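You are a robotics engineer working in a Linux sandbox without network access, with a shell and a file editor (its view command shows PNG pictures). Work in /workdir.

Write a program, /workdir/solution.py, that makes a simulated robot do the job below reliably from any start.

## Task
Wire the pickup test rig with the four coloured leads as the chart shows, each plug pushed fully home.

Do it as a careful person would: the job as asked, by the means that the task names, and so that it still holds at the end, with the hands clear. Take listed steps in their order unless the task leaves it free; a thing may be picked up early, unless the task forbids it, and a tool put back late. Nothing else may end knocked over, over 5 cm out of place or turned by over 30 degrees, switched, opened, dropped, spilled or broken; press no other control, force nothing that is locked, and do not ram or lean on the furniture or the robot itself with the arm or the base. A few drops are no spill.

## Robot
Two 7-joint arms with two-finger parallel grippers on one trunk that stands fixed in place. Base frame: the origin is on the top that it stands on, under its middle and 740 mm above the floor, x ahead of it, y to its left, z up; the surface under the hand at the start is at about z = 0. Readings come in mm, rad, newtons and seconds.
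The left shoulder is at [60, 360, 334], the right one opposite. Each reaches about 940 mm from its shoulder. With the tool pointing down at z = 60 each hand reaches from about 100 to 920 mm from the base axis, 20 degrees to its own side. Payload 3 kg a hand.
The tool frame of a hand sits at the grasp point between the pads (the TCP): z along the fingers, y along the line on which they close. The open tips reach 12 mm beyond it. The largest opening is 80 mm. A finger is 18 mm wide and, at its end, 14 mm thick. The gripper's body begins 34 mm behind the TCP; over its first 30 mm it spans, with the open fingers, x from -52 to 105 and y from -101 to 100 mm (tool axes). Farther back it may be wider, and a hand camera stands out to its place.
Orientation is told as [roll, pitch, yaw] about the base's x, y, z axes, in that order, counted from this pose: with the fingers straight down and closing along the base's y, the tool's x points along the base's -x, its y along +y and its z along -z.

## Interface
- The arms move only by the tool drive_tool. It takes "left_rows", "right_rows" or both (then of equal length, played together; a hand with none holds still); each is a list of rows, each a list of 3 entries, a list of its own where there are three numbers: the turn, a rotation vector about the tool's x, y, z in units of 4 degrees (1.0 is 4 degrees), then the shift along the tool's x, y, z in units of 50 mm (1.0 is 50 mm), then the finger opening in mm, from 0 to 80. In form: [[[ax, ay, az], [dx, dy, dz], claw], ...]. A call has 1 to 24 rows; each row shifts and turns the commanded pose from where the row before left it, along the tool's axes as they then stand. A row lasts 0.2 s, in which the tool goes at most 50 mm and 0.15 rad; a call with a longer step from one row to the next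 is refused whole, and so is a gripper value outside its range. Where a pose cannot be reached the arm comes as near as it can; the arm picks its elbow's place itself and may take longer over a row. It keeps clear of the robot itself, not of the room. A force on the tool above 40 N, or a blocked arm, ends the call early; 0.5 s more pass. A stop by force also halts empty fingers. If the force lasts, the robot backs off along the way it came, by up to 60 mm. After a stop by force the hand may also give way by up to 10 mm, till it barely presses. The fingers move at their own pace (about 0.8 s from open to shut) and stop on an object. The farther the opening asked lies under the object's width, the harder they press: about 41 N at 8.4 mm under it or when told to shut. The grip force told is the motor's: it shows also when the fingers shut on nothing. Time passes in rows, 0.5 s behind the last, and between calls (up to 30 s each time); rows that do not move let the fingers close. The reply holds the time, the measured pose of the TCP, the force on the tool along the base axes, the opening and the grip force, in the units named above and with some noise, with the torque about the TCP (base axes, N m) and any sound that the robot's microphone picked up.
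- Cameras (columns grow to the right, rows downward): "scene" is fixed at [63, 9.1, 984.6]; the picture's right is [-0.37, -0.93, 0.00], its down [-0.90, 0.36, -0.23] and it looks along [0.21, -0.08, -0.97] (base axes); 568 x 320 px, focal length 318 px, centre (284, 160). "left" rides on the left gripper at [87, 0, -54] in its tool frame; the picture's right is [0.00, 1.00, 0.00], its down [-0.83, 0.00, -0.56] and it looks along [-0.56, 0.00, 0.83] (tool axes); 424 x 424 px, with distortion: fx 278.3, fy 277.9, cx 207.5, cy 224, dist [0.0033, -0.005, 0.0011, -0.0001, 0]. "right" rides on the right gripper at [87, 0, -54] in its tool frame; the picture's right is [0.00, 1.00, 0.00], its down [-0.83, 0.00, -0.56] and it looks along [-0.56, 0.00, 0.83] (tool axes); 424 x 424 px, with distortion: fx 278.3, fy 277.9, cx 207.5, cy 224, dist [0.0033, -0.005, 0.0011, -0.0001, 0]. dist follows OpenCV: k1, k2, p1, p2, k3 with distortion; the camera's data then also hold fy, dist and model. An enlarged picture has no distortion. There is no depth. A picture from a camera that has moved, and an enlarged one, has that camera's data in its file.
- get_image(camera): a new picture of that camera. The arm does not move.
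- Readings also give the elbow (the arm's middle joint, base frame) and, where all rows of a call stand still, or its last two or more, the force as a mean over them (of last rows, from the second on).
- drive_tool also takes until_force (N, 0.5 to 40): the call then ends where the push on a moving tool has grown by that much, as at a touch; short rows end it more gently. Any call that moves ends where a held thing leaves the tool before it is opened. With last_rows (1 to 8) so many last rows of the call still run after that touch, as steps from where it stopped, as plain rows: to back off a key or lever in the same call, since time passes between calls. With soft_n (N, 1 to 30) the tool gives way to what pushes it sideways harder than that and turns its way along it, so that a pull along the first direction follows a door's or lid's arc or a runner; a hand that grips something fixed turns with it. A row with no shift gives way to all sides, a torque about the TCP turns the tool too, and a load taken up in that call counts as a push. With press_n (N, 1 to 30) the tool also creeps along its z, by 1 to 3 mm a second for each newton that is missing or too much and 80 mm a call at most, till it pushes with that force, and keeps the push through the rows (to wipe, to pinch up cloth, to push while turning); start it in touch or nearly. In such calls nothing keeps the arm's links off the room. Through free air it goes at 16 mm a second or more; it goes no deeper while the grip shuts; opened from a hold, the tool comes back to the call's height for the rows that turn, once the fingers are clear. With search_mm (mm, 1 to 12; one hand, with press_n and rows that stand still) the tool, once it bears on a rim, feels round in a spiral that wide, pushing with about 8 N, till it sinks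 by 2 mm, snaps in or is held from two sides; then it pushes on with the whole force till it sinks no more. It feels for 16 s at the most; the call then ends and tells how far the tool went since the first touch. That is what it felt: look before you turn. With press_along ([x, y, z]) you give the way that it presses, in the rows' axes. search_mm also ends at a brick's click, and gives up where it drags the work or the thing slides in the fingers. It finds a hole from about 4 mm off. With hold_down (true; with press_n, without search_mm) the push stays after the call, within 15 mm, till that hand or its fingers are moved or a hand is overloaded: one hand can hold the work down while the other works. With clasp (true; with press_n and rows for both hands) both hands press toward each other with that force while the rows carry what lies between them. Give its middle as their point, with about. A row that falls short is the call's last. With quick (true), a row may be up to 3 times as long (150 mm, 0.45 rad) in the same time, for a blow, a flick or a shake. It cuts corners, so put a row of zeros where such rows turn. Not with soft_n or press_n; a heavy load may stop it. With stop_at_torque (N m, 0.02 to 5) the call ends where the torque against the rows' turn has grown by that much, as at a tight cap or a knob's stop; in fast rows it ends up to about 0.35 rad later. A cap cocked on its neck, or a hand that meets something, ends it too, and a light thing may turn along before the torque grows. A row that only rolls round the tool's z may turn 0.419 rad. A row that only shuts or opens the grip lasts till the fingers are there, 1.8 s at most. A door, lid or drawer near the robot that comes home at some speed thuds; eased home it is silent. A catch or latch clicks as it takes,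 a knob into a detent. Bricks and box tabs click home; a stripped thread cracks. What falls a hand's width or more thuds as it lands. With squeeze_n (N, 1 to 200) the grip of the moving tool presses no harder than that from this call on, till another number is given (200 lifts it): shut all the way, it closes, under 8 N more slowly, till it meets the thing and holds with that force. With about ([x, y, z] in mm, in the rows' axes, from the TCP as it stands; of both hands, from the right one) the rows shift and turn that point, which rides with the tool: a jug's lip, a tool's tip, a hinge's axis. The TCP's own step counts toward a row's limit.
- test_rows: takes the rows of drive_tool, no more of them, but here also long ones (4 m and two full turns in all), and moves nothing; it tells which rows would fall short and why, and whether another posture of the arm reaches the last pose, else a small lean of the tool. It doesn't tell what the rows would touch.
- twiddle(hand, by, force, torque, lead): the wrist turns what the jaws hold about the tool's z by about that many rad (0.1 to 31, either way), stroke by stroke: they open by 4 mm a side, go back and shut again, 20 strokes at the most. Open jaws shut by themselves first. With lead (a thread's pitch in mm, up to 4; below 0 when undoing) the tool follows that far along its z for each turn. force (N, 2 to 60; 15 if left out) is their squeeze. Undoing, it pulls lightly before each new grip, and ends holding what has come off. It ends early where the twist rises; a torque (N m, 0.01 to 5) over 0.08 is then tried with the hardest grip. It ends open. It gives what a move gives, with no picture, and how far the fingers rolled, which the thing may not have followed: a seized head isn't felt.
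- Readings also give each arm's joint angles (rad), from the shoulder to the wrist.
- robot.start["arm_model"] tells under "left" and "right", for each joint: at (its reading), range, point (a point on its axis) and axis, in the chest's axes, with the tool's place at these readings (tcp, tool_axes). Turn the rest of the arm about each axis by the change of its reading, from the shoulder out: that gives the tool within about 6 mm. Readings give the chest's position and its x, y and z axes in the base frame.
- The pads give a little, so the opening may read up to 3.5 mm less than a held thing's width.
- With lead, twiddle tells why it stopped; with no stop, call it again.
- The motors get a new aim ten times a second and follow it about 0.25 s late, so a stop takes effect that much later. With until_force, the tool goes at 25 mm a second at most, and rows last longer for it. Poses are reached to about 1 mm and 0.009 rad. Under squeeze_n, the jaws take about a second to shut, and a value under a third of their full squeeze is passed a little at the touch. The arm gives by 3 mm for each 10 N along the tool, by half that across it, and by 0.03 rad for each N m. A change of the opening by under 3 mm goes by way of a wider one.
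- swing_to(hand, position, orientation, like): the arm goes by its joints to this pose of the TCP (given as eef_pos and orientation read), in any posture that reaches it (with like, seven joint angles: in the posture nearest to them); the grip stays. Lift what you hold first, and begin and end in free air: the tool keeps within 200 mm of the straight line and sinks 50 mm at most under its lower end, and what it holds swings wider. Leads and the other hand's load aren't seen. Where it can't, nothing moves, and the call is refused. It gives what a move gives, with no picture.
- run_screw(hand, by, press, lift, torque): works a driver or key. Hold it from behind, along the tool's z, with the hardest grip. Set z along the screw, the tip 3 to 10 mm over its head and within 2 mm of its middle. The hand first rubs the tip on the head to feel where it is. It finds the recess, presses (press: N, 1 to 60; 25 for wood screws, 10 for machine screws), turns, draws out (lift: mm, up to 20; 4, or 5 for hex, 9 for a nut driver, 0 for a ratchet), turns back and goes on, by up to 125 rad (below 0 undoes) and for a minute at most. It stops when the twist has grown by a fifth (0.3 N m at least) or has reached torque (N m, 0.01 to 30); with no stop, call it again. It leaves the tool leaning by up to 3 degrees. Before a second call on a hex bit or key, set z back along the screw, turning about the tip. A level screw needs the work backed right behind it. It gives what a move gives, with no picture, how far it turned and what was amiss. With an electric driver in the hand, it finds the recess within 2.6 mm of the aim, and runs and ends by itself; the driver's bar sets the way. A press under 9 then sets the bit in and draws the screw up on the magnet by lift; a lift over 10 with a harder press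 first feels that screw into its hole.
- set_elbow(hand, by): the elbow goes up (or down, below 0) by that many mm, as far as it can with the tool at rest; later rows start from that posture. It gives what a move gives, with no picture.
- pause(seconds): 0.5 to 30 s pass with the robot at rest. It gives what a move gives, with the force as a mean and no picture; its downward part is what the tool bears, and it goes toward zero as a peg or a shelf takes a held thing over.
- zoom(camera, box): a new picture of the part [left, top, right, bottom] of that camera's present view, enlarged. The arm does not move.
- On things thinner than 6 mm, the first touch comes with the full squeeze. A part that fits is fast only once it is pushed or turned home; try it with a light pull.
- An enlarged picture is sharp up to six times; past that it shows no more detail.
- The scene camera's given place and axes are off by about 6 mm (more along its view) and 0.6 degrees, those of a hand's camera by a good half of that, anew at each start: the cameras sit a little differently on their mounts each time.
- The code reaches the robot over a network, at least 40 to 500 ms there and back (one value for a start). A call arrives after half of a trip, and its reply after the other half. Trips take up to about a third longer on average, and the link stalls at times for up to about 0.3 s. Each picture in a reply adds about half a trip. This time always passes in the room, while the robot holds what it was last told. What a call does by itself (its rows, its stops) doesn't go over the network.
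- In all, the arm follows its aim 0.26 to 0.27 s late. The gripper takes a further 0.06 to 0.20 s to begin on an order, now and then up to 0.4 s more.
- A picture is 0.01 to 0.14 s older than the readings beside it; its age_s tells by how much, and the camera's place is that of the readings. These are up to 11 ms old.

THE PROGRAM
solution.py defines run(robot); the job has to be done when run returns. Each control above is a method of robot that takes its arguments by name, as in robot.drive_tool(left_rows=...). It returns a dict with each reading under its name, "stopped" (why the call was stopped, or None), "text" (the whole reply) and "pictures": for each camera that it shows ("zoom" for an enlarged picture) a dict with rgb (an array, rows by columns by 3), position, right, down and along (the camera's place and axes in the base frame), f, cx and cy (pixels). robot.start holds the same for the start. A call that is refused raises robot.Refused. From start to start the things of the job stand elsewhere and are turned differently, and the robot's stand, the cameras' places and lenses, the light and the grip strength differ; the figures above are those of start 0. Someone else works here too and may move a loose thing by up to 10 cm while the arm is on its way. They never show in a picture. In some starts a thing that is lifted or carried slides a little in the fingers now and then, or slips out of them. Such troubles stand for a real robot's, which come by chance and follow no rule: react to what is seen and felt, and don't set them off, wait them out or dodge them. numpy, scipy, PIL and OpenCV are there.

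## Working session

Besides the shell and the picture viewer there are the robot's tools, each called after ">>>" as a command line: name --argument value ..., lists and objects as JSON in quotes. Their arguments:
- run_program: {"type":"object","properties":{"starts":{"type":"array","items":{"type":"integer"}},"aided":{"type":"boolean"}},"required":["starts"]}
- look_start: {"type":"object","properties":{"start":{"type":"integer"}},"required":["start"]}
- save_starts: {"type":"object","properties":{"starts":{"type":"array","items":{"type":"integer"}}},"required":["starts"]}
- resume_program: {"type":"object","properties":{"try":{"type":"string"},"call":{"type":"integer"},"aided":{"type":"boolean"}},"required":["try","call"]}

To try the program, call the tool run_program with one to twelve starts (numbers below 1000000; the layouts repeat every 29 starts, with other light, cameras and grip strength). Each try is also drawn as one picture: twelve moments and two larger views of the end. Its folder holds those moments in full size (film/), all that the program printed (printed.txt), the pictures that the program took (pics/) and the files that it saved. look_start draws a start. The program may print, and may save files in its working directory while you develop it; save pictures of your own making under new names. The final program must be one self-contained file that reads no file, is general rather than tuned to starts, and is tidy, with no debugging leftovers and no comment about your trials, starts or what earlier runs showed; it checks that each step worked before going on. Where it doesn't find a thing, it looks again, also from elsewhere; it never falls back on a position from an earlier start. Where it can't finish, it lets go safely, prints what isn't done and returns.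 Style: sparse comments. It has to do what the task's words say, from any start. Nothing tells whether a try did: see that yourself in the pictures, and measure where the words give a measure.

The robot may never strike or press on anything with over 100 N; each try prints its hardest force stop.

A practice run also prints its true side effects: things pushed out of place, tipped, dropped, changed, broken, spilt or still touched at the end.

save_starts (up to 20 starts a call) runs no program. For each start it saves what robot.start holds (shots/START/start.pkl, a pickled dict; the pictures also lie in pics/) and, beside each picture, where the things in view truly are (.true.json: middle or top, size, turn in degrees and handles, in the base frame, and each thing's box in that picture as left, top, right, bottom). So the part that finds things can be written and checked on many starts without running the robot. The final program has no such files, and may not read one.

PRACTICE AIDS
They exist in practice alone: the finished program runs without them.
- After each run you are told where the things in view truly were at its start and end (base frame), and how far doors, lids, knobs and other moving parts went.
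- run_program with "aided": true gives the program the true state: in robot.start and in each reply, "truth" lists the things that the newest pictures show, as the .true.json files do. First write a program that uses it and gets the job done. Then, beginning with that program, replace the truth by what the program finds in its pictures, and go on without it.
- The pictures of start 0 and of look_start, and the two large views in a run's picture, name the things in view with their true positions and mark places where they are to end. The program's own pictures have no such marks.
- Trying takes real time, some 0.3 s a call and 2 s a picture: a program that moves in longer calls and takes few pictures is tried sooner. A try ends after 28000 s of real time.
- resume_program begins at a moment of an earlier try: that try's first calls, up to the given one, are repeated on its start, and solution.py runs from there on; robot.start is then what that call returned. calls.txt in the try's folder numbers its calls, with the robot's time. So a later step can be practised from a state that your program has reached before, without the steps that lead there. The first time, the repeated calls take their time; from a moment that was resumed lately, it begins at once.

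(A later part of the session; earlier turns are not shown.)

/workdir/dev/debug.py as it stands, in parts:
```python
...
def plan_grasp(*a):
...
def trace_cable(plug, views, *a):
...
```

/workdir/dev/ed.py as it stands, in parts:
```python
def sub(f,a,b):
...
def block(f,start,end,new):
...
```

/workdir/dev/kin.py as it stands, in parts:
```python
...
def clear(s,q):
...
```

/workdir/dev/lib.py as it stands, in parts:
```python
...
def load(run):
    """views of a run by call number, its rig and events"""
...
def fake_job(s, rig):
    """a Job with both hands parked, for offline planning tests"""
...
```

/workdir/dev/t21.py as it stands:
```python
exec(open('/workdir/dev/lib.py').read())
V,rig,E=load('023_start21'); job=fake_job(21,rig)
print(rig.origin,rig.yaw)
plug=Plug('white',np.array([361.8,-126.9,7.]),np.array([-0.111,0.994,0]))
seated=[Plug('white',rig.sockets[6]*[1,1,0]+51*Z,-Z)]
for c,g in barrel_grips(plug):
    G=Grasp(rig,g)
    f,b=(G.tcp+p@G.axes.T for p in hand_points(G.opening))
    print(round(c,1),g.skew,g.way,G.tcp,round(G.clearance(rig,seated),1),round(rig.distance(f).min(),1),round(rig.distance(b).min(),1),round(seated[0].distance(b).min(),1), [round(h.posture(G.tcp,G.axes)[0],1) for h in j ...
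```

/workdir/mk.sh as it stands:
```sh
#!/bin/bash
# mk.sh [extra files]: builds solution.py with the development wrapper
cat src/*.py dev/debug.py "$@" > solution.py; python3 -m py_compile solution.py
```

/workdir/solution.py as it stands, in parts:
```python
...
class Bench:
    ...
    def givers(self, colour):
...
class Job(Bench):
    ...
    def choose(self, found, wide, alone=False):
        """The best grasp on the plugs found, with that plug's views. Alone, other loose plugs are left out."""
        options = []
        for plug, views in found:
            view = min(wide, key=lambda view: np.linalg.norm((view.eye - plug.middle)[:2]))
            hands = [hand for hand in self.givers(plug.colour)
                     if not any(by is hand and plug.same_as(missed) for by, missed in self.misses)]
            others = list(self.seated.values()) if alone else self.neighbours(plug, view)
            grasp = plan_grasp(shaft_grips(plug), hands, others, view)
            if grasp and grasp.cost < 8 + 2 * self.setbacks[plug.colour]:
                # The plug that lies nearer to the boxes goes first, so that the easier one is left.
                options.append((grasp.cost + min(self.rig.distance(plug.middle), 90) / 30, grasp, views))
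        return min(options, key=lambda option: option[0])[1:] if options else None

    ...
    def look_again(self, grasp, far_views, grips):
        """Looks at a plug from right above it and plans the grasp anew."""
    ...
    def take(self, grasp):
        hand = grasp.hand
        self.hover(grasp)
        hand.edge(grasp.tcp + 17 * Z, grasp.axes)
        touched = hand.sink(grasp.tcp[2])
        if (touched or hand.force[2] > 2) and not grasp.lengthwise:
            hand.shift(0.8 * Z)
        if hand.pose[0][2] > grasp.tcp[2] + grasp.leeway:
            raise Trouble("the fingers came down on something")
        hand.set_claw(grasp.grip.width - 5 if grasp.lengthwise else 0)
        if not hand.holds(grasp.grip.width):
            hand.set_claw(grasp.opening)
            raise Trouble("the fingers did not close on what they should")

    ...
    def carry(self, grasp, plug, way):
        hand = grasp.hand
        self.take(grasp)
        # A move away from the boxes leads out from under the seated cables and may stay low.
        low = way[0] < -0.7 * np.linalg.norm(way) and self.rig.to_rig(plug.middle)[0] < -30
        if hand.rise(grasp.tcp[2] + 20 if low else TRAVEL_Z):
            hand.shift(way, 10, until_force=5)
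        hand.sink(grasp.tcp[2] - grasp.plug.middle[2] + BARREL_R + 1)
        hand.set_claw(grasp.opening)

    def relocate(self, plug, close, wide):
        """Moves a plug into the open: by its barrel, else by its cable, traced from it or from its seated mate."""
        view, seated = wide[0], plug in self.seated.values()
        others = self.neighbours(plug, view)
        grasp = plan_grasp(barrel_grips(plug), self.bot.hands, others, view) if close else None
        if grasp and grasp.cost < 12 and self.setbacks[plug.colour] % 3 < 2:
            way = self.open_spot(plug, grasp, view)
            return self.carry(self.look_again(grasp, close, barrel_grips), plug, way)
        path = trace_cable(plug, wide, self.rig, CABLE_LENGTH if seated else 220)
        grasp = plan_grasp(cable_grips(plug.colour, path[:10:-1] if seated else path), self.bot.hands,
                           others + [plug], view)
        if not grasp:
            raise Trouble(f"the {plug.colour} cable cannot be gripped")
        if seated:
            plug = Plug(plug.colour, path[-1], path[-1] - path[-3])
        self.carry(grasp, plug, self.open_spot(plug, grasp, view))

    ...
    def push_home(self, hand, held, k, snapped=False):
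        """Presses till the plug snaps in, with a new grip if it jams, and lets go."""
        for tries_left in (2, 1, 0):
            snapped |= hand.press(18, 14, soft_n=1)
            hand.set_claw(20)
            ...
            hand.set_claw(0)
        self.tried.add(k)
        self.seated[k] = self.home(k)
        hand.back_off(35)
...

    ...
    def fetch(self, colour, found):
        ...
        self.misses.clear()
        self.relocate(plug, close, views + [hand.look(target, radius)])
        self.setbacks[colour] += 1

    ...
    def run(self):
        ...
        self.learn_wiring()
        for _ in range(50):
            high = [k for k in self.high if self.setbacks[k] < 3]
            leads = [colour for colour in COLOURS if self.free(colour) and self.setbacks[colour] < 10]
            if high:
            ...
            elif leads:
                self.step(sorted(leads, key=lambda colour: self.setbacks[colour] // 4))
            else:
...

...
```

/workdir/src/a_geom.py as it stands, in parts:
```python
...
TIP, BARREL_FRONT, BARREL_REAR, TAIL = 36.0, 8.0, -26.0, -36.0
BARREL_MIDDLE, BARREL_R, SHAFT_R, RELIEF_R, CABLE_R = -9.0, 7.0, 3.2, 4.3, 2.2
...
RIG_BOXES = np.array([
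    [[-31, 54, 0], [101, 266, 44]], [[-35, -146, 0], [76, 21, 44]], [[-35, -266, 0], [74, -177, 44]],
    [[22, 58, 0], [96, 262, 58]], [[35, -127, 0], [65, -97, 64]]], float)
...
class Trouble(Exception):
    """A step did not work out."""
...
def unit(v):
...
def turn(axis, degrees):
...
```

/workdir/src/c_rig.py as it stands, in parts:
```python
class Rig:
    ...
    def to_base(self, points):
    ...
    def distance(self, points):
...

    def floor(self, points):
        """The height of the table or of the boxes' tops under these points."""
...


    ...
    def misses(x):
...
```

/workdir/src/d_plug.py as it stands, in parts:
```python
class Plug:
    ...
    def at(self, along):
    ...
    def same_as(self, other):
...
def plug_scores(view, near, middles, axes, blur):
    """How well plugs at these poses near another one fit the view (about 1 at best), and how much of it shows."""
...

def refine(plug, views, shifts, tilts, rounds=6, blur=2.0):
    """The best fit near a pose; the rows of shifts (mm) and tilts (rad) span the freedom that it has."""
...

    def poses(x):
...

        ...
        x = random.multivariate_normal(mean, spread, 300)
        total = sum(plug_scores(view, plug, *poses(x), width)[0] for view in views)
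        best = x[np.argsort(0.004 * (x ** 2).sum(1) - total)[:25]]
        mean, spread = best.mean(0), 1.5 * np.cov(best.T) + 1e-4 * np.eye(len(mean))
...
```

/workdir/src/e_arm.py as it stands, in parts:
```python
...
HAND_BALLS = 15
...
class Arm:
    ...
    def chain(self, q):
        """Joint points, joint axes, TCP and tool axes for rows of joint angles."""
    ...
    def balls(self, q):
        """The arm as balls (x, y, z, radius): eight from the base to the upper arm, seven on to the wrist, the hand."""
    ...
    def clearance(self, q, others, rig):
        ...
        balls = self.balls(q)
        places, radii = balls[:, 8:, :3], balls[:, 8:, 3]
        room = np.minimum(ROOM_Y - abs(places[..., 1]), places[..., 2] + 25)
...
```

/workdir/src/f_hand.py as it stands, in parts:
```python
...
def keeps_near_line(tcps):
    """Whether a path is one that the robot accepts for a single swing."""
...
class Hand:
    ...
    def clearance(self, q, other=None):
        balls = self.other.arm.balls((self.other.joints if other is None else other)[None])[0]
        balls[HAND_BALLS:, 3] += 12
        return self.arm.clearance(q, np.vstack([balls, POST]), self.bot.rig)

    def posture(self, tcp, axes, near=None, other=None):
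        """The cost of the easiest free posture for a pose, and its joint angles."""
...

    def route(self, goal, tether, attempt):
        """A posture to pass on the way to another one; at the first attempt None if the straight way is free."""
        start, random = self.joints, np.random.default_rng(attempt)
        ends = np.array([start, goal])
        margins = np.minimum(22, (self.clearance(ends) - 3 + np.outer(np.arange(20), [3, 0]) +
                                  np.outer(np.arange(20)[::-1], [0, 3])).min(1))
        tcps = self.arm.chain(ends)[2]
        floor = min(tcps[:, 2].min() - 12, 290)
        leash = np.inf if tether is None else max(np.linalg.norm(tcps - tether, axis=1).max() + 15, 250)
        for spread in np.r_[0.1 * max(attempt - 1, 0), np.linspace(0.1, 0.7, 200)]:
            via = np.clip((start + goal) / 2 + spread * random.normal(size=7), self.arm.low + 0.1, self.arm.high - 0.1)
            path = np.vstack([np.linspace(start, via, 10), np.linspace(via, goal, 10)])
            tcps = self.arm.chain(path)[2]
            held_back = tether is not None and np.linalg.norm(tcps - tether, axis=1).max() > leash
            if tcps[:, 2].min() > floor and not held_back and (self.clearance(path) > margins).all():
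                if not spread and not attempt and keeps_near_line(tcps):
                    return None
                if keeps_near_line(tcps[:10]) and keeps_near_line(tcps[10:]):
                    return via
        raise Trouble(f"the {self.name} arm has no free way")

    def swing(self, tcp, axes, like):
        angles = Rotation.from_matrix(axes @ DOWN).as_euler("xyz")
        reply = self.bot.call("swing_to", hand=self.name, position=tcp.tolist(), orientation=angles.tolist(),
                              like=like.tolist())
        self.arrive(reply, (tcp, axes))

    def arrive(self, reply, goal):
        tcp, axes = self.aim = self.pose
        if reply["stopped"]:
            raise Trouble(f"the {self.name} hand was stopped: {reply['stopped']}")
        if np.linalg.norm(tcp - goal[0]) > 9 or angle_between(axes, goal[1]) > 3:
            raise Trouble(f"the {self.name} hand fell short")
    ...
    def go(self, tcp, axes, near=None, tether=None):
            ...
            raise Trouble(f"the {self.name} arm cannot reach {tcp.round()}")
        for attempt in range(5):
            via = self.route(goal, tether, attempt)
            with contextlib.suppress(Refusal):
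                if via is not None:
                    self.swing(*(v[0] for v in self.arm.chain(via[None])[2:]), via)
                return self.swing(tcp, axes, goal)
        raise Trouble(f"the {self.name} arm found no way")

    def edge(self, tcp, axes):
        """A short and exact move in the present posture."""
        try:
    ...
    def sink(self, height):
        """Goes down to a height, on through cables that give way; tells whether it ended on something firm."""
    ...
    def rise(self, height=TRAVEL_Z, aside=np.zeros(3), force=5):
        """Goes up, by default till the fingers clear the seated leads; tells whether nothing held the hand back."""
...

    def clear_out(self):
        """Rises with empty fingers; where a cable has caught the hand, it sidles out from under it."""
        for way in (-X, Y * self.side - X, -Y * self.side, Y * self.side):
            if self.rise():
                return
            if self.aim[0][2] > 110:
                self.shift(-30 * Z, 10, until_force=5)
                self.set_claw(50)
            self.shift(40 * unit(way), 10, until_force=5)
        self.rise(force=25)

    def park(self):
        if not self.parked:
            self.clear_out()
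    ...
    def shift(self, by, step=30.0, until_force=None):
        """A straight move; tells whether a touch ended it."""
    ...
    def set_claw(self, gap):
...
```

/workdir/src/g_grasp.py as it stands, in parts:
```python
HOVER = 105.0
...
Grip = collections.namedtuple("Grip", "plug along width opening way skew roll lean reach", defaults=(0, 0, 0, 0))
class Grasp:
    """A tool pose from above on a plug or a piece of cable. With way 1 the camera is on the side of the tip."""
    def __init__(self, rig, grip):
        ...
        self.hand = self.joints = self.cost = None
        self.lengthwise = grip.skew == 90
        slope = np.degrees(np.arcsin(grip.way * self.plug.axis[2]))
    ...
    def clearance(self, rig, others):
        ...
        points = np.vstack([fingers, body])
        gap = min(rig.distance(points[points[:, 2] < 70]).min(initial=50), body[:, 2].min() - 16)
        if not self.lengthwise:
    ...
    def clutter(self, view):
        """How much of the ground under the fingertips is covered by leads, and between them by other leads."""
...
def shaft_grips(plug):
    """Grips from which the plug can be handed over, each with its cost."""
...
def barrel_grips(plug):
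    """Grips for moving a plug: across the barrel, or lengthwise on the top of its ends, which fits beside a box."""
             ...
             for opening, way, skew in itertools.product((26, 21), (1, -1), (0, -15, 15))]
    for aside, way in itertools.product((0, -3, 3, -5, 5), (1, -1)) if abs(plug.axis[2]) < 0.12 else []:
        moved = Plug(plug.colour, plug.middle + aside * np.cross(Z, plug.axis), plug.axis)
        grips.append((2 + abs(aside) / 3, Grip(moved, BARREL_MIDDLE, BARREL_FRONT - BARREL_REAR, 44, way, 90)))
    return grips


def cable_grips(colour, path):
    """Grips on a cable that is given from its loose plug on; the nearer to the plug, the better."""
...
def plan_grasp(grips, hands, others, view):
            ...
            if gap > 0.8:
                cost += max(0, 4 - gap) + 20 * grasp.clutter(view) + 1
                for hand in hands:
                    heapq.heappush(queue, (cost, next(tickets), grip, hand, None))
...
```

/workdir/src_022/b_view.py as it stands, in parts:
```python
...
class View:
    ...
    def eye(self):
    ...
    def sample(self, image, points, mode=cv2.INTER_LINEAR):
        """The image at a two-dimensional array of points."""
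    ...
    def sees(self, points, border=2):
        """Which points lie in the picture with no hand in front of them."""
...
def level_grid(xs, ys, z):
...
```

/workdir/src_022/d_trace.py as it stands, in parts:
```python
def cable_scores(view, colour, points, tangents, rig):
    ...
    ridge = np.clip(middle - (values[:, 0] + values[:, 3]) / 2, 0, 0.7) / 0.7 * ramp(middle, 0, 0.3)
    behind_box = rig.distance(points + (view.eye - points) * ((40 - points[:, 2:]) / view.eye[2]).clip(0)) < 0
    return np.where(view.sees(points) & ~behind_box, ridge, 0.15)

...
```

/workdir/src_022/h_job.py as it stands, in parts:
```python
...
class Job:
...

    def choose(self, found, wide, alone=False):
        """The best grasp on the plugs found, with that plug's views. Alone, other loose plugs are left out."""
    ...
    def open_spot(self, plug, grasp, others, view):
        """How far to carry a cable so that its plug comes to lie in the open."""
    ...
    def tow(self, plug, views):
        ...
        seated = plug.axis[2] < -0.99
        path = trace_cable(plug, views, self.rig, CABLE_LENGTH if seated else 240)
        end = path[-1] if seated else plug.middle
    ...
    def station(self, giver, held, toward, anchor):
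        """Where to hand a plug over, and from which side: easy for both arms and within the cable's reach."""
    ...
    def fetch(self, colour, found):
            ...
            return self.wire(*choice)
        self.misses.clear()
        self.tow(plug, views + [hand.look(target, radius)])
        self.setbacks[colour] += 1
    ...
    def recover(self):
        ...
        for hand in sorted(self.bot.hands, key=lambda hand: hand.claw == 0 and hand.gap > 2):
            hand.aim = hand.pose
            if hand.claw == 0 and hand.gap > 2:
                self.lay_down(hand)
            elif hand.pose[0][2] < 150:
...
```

View /workdir/v/t.png

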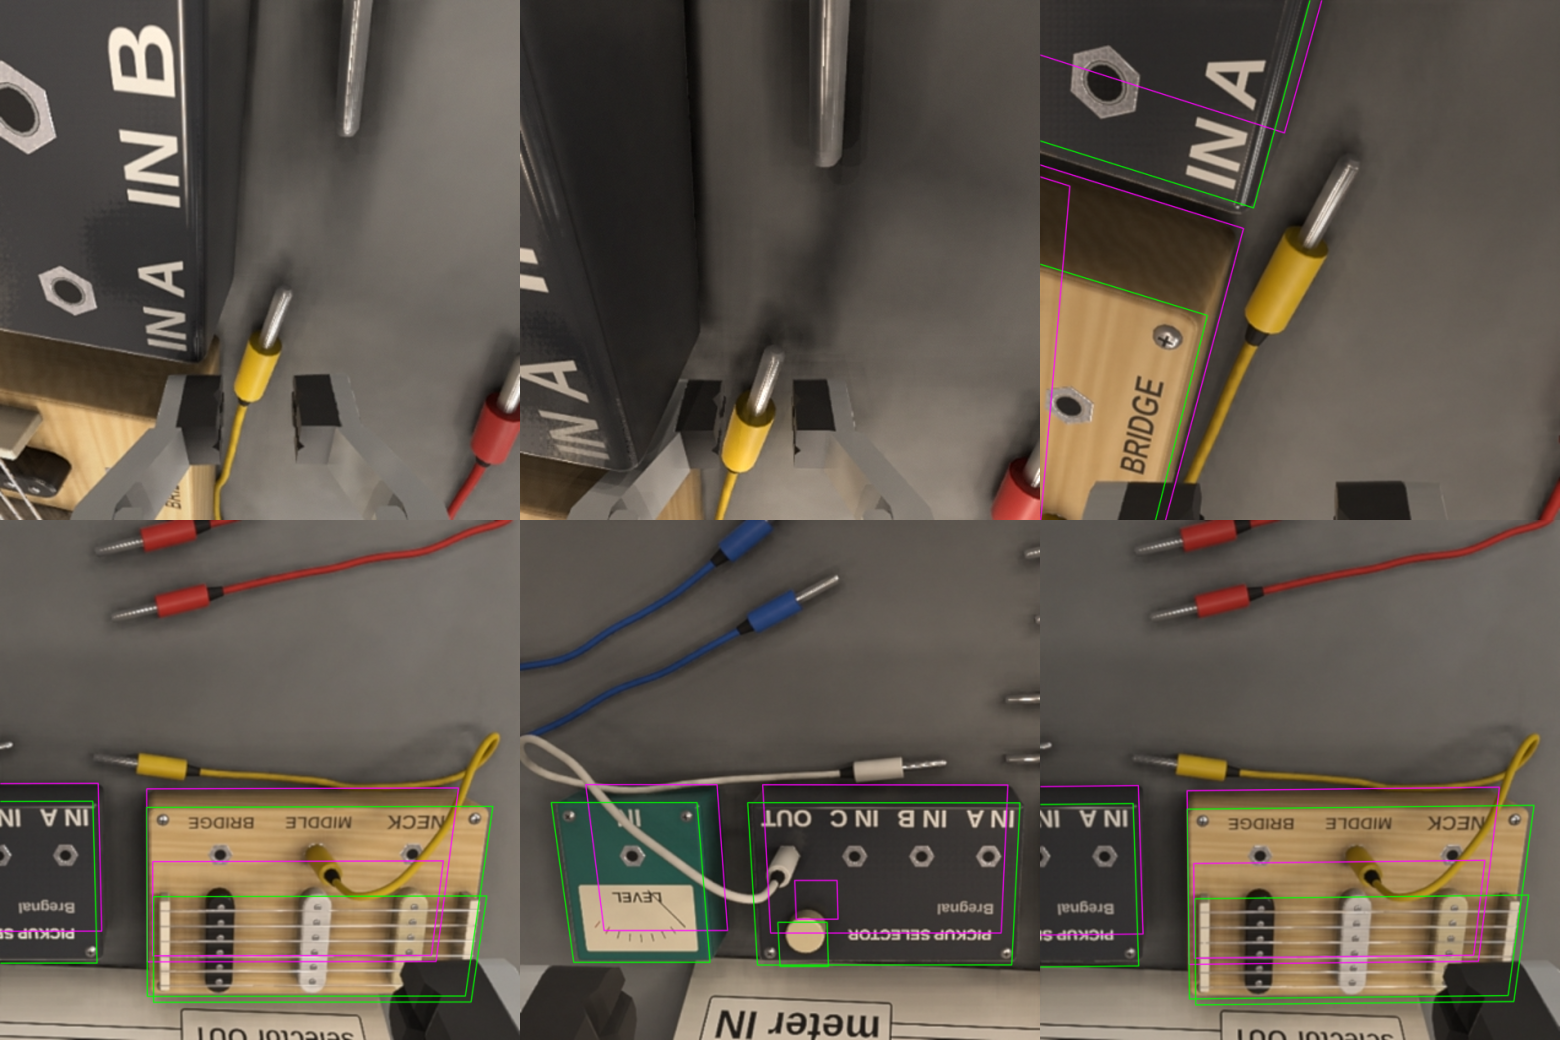

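```bash
cd /workdir && cat > dev/t25.py <<'EOF'
exec(open('/workdir/dev/lib.py').read())
V,rig,E=load('023_start21')
vs=[v for v in V.values() if v.meta['n']<45]
print([(v.meta['n'],v.meta['tag'],v.eye.round()) for v in vs][:20])
def ortho(v,x0,x1,y0,y1,s=0.25):
    g=rig.to_base(level_grid(np.arange(x0,x1,s),np.arange(y0,y1,s),43.)); im=v.sample(v.rgb,g,cv2.INTER_CUBIC)[...,::-1].copy()
    im=np.clip((im/255.)**0.6*255,0,255).astype(np.uint8)
    for lo,hi in RIG_BOXES[:3]:
        cv2.rectangle(im,(int((lo[1]-y0)/s),int((lo[0]-x0)/s)),(int((hi[1]-y0)/s),int((hi[0]-x0)/s)),(0,255,0),1)
    return im
ims=[]
for yc in (-264,-176,-145,22,55,265):
    p=rig.to_base([[-33,yc,43.]])
    c=[v for v in V.values() if v.sees(p+np.array([[15,15,0],[-15,-15,0],[15,-15,0],[-15,15,0.]])).all()]
    c.sort(key=lambda v:np.linalg.norm(v.eye-p[0])/v.f*(1+2*np.linalg.norm(unit(v.eye-p[0])[:2])))
    ims.append(np.vstack([ortho(v,-50,-15,yc-15,yc+15,0.125) for v in c[:2]]))
cv2.imwrite('v/t.png',np.hstack(ims))
EOF
python3 dev/t25.py >/dev/null
```

```text
(no output)
```

View /workdir/v/t.png

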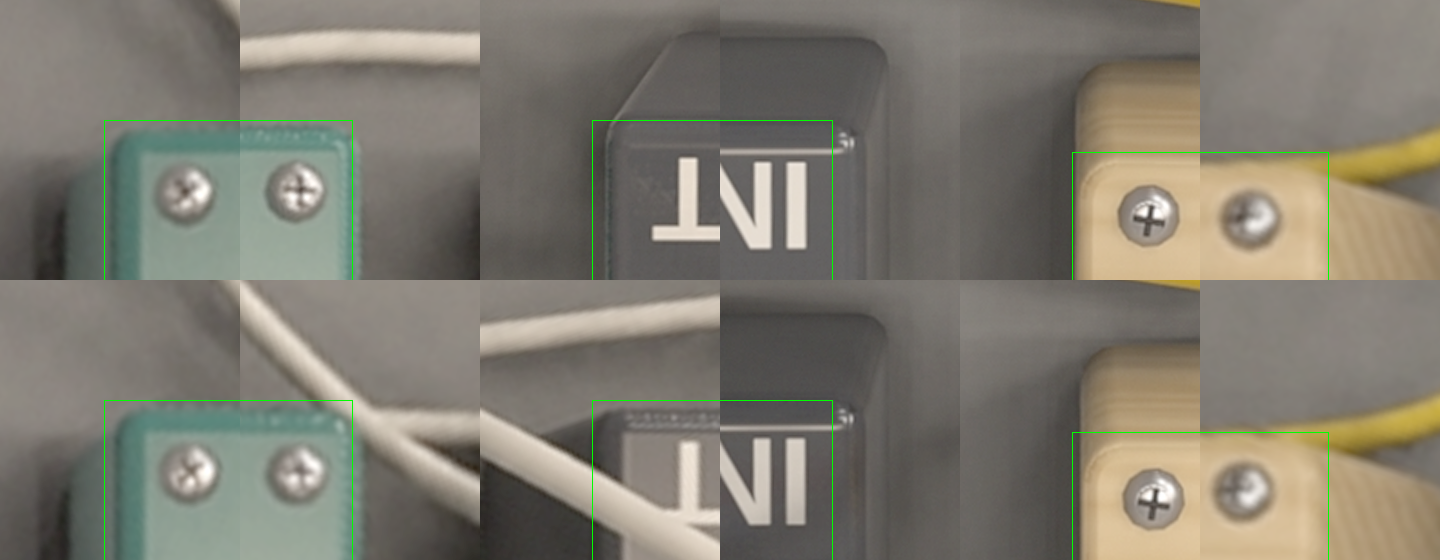

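```bash
cd /workdir && cat dev/ed.py && cp -r src src_023 && cat > /tmp/e1.py <<'EOF'
exec(open('dev/ed.py').read())
sub(A,"[[-35, -146, 0], [76, 21, 44]], [[-35, -266, 0], [74, -177, 44]]","[[-35, -145, 0], [76, 25, 44]], [[-35, -266, 0], [74, -174, 44]]")
sub(C,'''    def floor(self, points):''','''    def hides(self, points, eye):
        """Which points lie behind a box as seen from high above."""
        return self.distance(points + (eye - points) * ((42 - points[..., 2:]) / eye[2]).clip(0)) < 0

    def floor(self, points):''')
sub(T,'''    behind_box = rig.distance(points + (view.eye - points) * ((40 - points[:, 2:]) / view.eye[2]).clip(0)) < 0
    return np.where(view.sees(points) & ~behind_box, ridge, 0.15)''','''    return np.where(view.sees(points) & ~rig.hides(points, view.eye), ridge, 0.15)''')
sub(D,'''        total = sum(plug_scores(view, plug, *poses(x), width)[0] for view in views)
''','''        total = sum(plug_scores(view, plug, *poses(x), width)[0] - 0.2 * buried(*poses(x)) for view in views)
''')
sub(D,'''def refine(plug, views,''','''def buried(middles, axes):
    """How deep plugs at these poses would reach into the table."""
    heights = middles[:, 2:] + axes[:, 2:] * [TIP - 1, BARREL_FRONT, BARREL_REAR]
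    return np.maximum([SHAFT_R, BARREL_R, BARREL_R] - heights - 0.3, 0).max(1)


def refine(plug, views,''')
sub(E,'''        places, radii = balls[:, 8:, :3], balls[:, 8:, 3]''','''        places, radii = balls[:, 5:, :3], balls[:, 5:, 3]''')
sub(H,'''        balls[HAND_BALLS:, 3] += 12
''','''        balls[np.r_[:5, HAND_BALLS:len(balls)], 3] += 12
''')
block(H,'    def route(self','    def swing(','''    def route(self, goal, tether, attempt):
        """The postures to pass on the way to another one, or None. Later attempts avoid the straight way."""
        start, random = self.joints, np.random.default_rng(attempt)
        ends = np.array([start, goal])
        margins = np.minimum(22, (self.clearance(ends) - 3 + np.outer(np.arange(20), [3, 0]) +
                                  np.outer(np.arange(20)[::-1], [0, 3])).min(1))
        tcps = self.arm.chain(ends)[2]
        floor = min(tcps[:, 2].min() - 12, 290)
        leash = np.inf if tether is None else max(np.linalg.norm(tcps - tether, axis=1).max() + 15, 250)
        for spread in np.r_[0.1 * max(attempt - 1, 0), np.linspace(0.1, 0.7, 200)]:
            via = np.clip((start + goal) / 2 + spread * random.normal(size=7), self.arm.low + 0.1, self.arm.high - 0.1)
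            path = np.vstack([np.linspace(start, via, 10), np.linspace(via, goal, 10)])
            tcps = self.arm.chain(path)[2]
            held_back = tether is not None and np.linalg.norm(tcps - tether, axis=1).max() > leash
            if tcps[:, 2].min() > floor and not held_back and (self.clearance(path) > margins).all():
                if not spread and not attempt and keeps_near_line(tcps):
                    return []
                if keeps_near_line(tcps[:10]) and keeps_near_line(tcps[10:]):
                    return [via]
        return None

    def sidestep(self):
        """A short straight move to where the arm has more room."""
        def room(way):
            q = self.posture(tcp + way, axes, self.joints)[1]
            return -np.inf if q is None else min(self.clearance(q[None])[0], 40) + way @ [0, self.side, 1] / 8

        tcp, axes = self.aim = self.pose
        ways = 40 * unit([way for way in itertools.product((-1, 0, 1), (-1, 0, 1), (0, 1)) if any(way)])
        self.shift(max(ways, key=room), 10, until_force=8)

''')
block(H,'        for attempt in range(5):\n            via = self.route','        raise Trouble(f"the {self.name} arm found no way")','''        for attempt in range(5):
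            vias = self.route(goal, tether, attempt)
            if vias is None:
                self.sidestep()
                continue
            with contextlib.suppress(Refusal):
                for via in vias:
                    self.swing(*(v[0] for v in self.arm.chain(via[None])[2:]), via)
                return self.swing(tcp, axes, goal)
''')
block(H,'    def clear_out(','    def park(','''    def clear_out(self):
        """Rises with empty fingers; where a cable has caught the hand, it ducks and sidles out from under it."""
        for way, gap in ((None, 50), (None, 50), (Y, 16), (-Y, 16), (-X, 50)):
            if self.rise():
                return
            way = self.force * [1, 1, 0] if way is None else way
            if self.aim[0][2] > 110:
                self.shift(-min(30, self.aim[0][2] - 100) * Z, 10, until_force=5)
                self.set_claw(gap)
            self.shift((70 if self.aim[0][2] > 95 else 15) * unit(way), 10, until_force=5)
        self.rise(force=25)

''')
sub(G,"self.lengthwise = grip.skew == 90","self.lengthwise = grip.skew > 45")
sub(G,"gap = min(rig.distance(points[points[:, 2] < 70]).min(initial=50), body","gap = min(rig.distance(points[points[:, 2] < 70]).min(initial=50) - 0.7, body")
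block(G,'    for aside, way in itertools.product((0, -3','    return grips\n\n\ndef cable_grips','''    options = itertools.product((0, -3, 3, -5, 5, -7, 7), (90, 83, 97), (1, -1))
    for aside, skew, way in options if abs(plug.axis[2]) < 0.12 else []:
        moved = Plug(plug.colour, plug.middle + aside * np.cross(Z, plug.axis), plug.axis)
        grips.append((2 + abs(aside) / 3 + abs(skew - 90) / 7,
                      Grip(moved, BARREL_MIDDLE, BARREL_FRONT - BARREL_REAR, 44, way, skew)))
''')
sub(G,'''                cost += max(0, 4 - gap) + 20 * grasp.clutter(view) + 1
''','''                eye = grasp.tcp + HOVER * Z + grasp.axes @ view.camera.place
                cost += max(0, 4 - gap) + 20 * grasp.clutter(view) + 6 * rig.hides(grip.plug.at(BARREL_MIDDLE), eye) + 1
''')
sub(J,'''    def choose(self, found, wide, alone=False):''','''    def missed(self, plug):
        """The hands that failed to take a plug where it lies."""
        return [hand for hand, other in self.misses if plug.same_as(other)]

    def choose(self, found, wide, alone=False):''')
sub(J,'''            hands = [hand for hand in self.givers(plug.colour)
                     if not any(by is hand and plug.same_as(missed) for by, missed in self.misses)]
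''','''            hands = [] if self.missed(plug) else self.givers(plug.colour)
''')
sub(J,"hand.edge(grasp.tcp + 17 * Z, grasp.axes)","hand.edge(grasp.tcp + max(17, 60 - grasp.tcp[2]) * Z, grasp.axes)")
sub(J,"hand.sink(grasp.tcp[2] - grasp.plug.middle[2] + BARREL_R + 1)","hand.sink(max(grasp.tcp[2] - grasp.plug.middle[2] + BARREL_R + 1, 15))")
block(J,'        grasp = plan_grasp(barrel_grips(plug), self.bot.hands','        path = trace_cable(','''        missed = self.missed(plug)
        for hands in ([hand.other for hand in missed], self.bot.hands) if close and len(missed) < 2 else ():
            grasp = plan_grasp(barrel_grips(plug), hands, others, view)
            if grasp and grasp.cost < 14:
                self.misses.append((grasp.hand, plug))
                way = self.open_spot(plug, grasp, view)
                return self.carry(self.look_again(grasp, close, barrel_grips), plug, way)
        self.misses.clear()
''')
sub(J,'''        self.misses.clear()
        self.relocate(''','''        self.relocate(''')
sub(J,'''                        hand.aim = hand.pose
                        hand.shift(40 * unit(Z + hand.side * Y - hand.aim[1][:, 2]), 10, until_force=8)
''','''                        hand.sidestep()
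''')
sub(J,"for _ in range(50):","for _ in range(60):")
sub(J,"self.setbacks[colour] < 10]","self.setbacks[colour] < 12]")
sub(J,"self.setbacks[colour] // 4","self.setbacks[colour] // 6")
EOF
python3 /tmp/e1.py && python3 dev/t21.py | awk '$2>45' | head -50 | cut -c1-110 | sort -k7,7 | tail -22
```

```text
def sub(f,a,b):
    f='/workdir/'+f; s=open(f).read(); assert s.count(a)==1,(f,a,s.count(a)); open(f,'w').write(s.replace(a,b))
def block(f,start,end,new):
    f='/workdir/'+f; s=open(f).read(); i=s.index(start); j=s.index(end,i) if end else len(s); open(f,'w').write(s[:i]+new+s[j:])
A,B,C,D,T,E,H,G,J='src/a_geom.py src/b_view.py src/c_rig.py src/d_plug.py src/d_trace.py src/e_arm.py src/f_hand.py src/g_grasp.py src/h_job.py'.split(); DBG='dev/debug.py'
4.0 83 1 [ 359.82 -136.18   23.1 ] 2.6 3.3 14.1 20.6 [np.float64(0.1), np.float64(1.2)]
4.0 83 1 [ 365.78 -135.51   23.1 ] -2.3 -1.6 14.1 14.8 [np.float64(0.7), np.float64(1.7)]
4.0 97 -1 [ 359.82 -136.18   23.1 ] -5.3 -4.6 14.1 5.5 [np.float64(0.1), np.float64(1.2)]
4.0 97 -1 [ 365.78 -135.51   23.1 ] -11.2 -10.5 14.1 -0.5 [np.float64(0.7), np.float64(1.7)]
4.0 97 1 [ 359.82 -136.18   23.1 ] -5.3 -4.6 14.1 5.5 [np.float64(0.1), np.float64(1.2)]
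4.0 97 1 [ 365.78 -135.51   23.1 ] -11.2 -10.5 14.1 -0.5 [np.float64(0.7), np.float64(1.7)]
4.3 90 -1 [ 355.84 -136.62   23.1 ] 1.9 2.6 14.1 17.5 [np.float64(0.0), np.float64(1.2)]
4.3 90 -1 [ 369.76 -135.07   23.1 ] -10.4 -9.7 14.1 3.8 [np.float64(1.5), np.float64(2.5)]
4.3 90 1 [ 355.84 -136.62   23.1 ] 1.9 2.6 14.1 17.5 [np.float64(0.0), np.float64(1.2)]
4.3 90 1 [ 369.76 -135.07   23.1 ] -10.4 -9.7 14.1 3.8 [np.float64(1.5), np.float64(2.5)]
4.7 83 -1 [ 367.77 -135.29   23.1 ] -4.3 -3.6 14.1 12.9 [np.float64(1.0), np.float64(2.1)]
4.7 83 1 [ 367.77 -135.29   23.1 ] -4.3 -3.6 14.1 12.9 [np.float64(1.0), np.float64(2.1)]
4.7 97 -1 [ 367.77 -135.29   23.1 ] -13.2 -12.5 14.1 -2.5 [np.float64(1.0), np.float64(2.1)]
4.7 97 1 [ 367.77 -135.29   23.1 ] -13.2 -12.5 14.1 -2.5 [np.float64(1.0), np.float64(2.1)]
5.3 83 -1 [ 355.84 -136.62   23.1 ] 6.6 7.3 14.1 24.5 [np.float64(0.0), np.float64(1.2)]
5.3 83 -1 [ 369.76 -135.07   23.1 ] -6.2 -5.5 14.1 11.0 [np.float64(1.5), np.float64(2.5)]
5.3 83 1 [ 355.84 -136.62   23.1 ] 6.6 7.3 14.1 24.5 [np.float64(0.0), np.float64(1.2)]
5.3 83 1 [ 369.76 -135.07   23.1 ] -6.2 -5.5 14.1 11.0 [np.float64(1.5), np.float64(2.5)]
5.3 97 -1 [ 355.84 -136.62   23.1 ] -1.6 -0.9 14.1 9.5 [np.float64(0.0), np.float64(1.2)]
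5.3 97 -1 [ 369.76 -135.07   23.1 ] -14.6 -13.9 14.1 -4.5 [np.float64(1.5), np.float64(2.5)]
5.3 97 1 [ 355.84 -136.62   23.1 ] -1.6 -0.9 14.1 9.5 [np.float64(0.0), np.float64(1.2)]
5.3 97 1 [ 369.76 -135.07   23.1 ] -14.6 -13.9 14.1 -4.5 [np.float64(1.5), np.float64(2.5)]
```

```bash
cd /workdir && cat > /tmp/e2.py <<'EOF'
exec(open('dev/ed.py').read())
sub(G,'''                eye = grasp.tcp + HOVER * Z + grasp.axes @ view.camera.place
                cost += max(0, 4 - gap) + 20 * grasp.clutter(view) + 6 * rig.hides(grip.plug.at(BARREL_MIDDLE), eye) + 1
''','''                eye = grasp.tcp + HOVER * Z + grasp.axes @ view.camera.place
                hidden = rig.hides(grip.plug.at(BARREL_MIDDLE) - 6 * Z, eye)
                cost += max(0, 4 - gap) + 20 * grasp.clutter(view) + 5 * hidden + 1
''')
sub(J,'''        self.tried.add(k)
''','''        self.misses.clear()
        self.tried.add(k)
''')
EOF
python3 /tmp/e2.py; cat > dev/t26.py <<'EOF'
exec(open('/workdir/dev/lib.py').read())
V,rig,E=load('023_start7'); job=fake_job(7,rig); view=V[477]
Grasp.clutter=lambda s,v:0
t=time.time()
for x in (130,160,190,230,290):
    row=[]
    for y in (-330,-260,-200,-130,-60,0,60,130,200):
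        s=''
        for h in range(0,360,60):
            plug=Plug('red',np.array([x,y,7.]),turn(Z,h)@X)
            g=plan_grasp(shaft_grips(plug),job.bot.hands,[],view)
            if g and g.cost<8: s+=g.hand.name[0].upper()
            else:
                g=plan_grasp(barrel_grips(plug),job.bot.hands,[],view); s+='b' if g and g.cost<14 else '.'
        row.append(s)
    print(x,' '.join(row),round(time.time()-t))
job.wiring=dict(red=[0,4])
for giver in job.bot.hands:
  for anc in (None,0,4,3,7):
    job.seated={} if anc is None else {anc:Plug('red',rig.sockets[anc]*[1,1,0]+51*Z,-Z)}
    print(giver.name,anc,[(lambda r:(r[0][0][:2].round().tolist(),r[1]))(job.station(giver,Plug('red',np.array([-23.5,0,5]),X),tw)) for tw in (-200,-70,80)])
EOF
python3 dev/t26.py
```

```text
130 ...... .L.... LLL... LLLL.L LbLbbL LRbbbL RRbbbb RR.RRR R...RR 68
160 ...... LL.... LLLbbb LLLLLL LLLLbL LLbbbR RRbRRR RRRRRR RbbbRR 109
190 LL.... LLbbbb LLLLbL LLLLLL LLLLRL LLLbRR RRLRRR RRRRRR RRbRRR 135
230 LLbbbL LLLLLL LLLLLL LLLLLL LLLLRL LLLLRR RRLRRR RRRRRR RRRRRR 152
290 LbLLLL bbLLLb bbLLLb bbLLRb bbLLRb LLLLRR RRLRRR RRLRRR RRRRRR 169
left None [([230.0, -200.0], -1), ([230.0, -50.0], -1), ([230.0, 50.0], -1)]
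left 0 [([230.0, 50.0], -1), ([230.0, 50.0], -1), ([230.0, 50.0], -1)]
left 4 [([230.0, -200.0], -1), ([230.0, -50.0], -1), ([230.0, 50.0], -1)]
left 3 [([230.0, -150.0], -1), ([230.0, -50.0], -1), ([230.0, 50.0], -1)]
left 7 [([230.0, -200.0], -1), ([230.0, -50.0], -1), ([230.0, -50.0], -1)]
right None [([230.0, -200.0], -1), ([230.0, -50.0], 1), ([230.0, 100.0], 1)]
right 0 [([230.0, -50.0], 1), ([230.0, -50.0], 1), ([230.0, 100.0], 1)]
right 4 [([230.0, -50.0], 1), ([230.0, -50.0], 1), ([230.0, 0.0], 1)]
right 3 [([230.0, -50.0], 1), ([230.0, -50.0], 1), ([230.0, 50.0], 1)]
right 7 [([230.0, -200.0], -1), ([230.0, -200.0], -1), ([230.0, -200.0], -1)]
```

```bash
cd /workdir
./mk.sh && python3 -c "
import ast;ast.parse(open('solution.py').read())" && awk 'length>120' src/*.py | head
```

```text
(no output)
```

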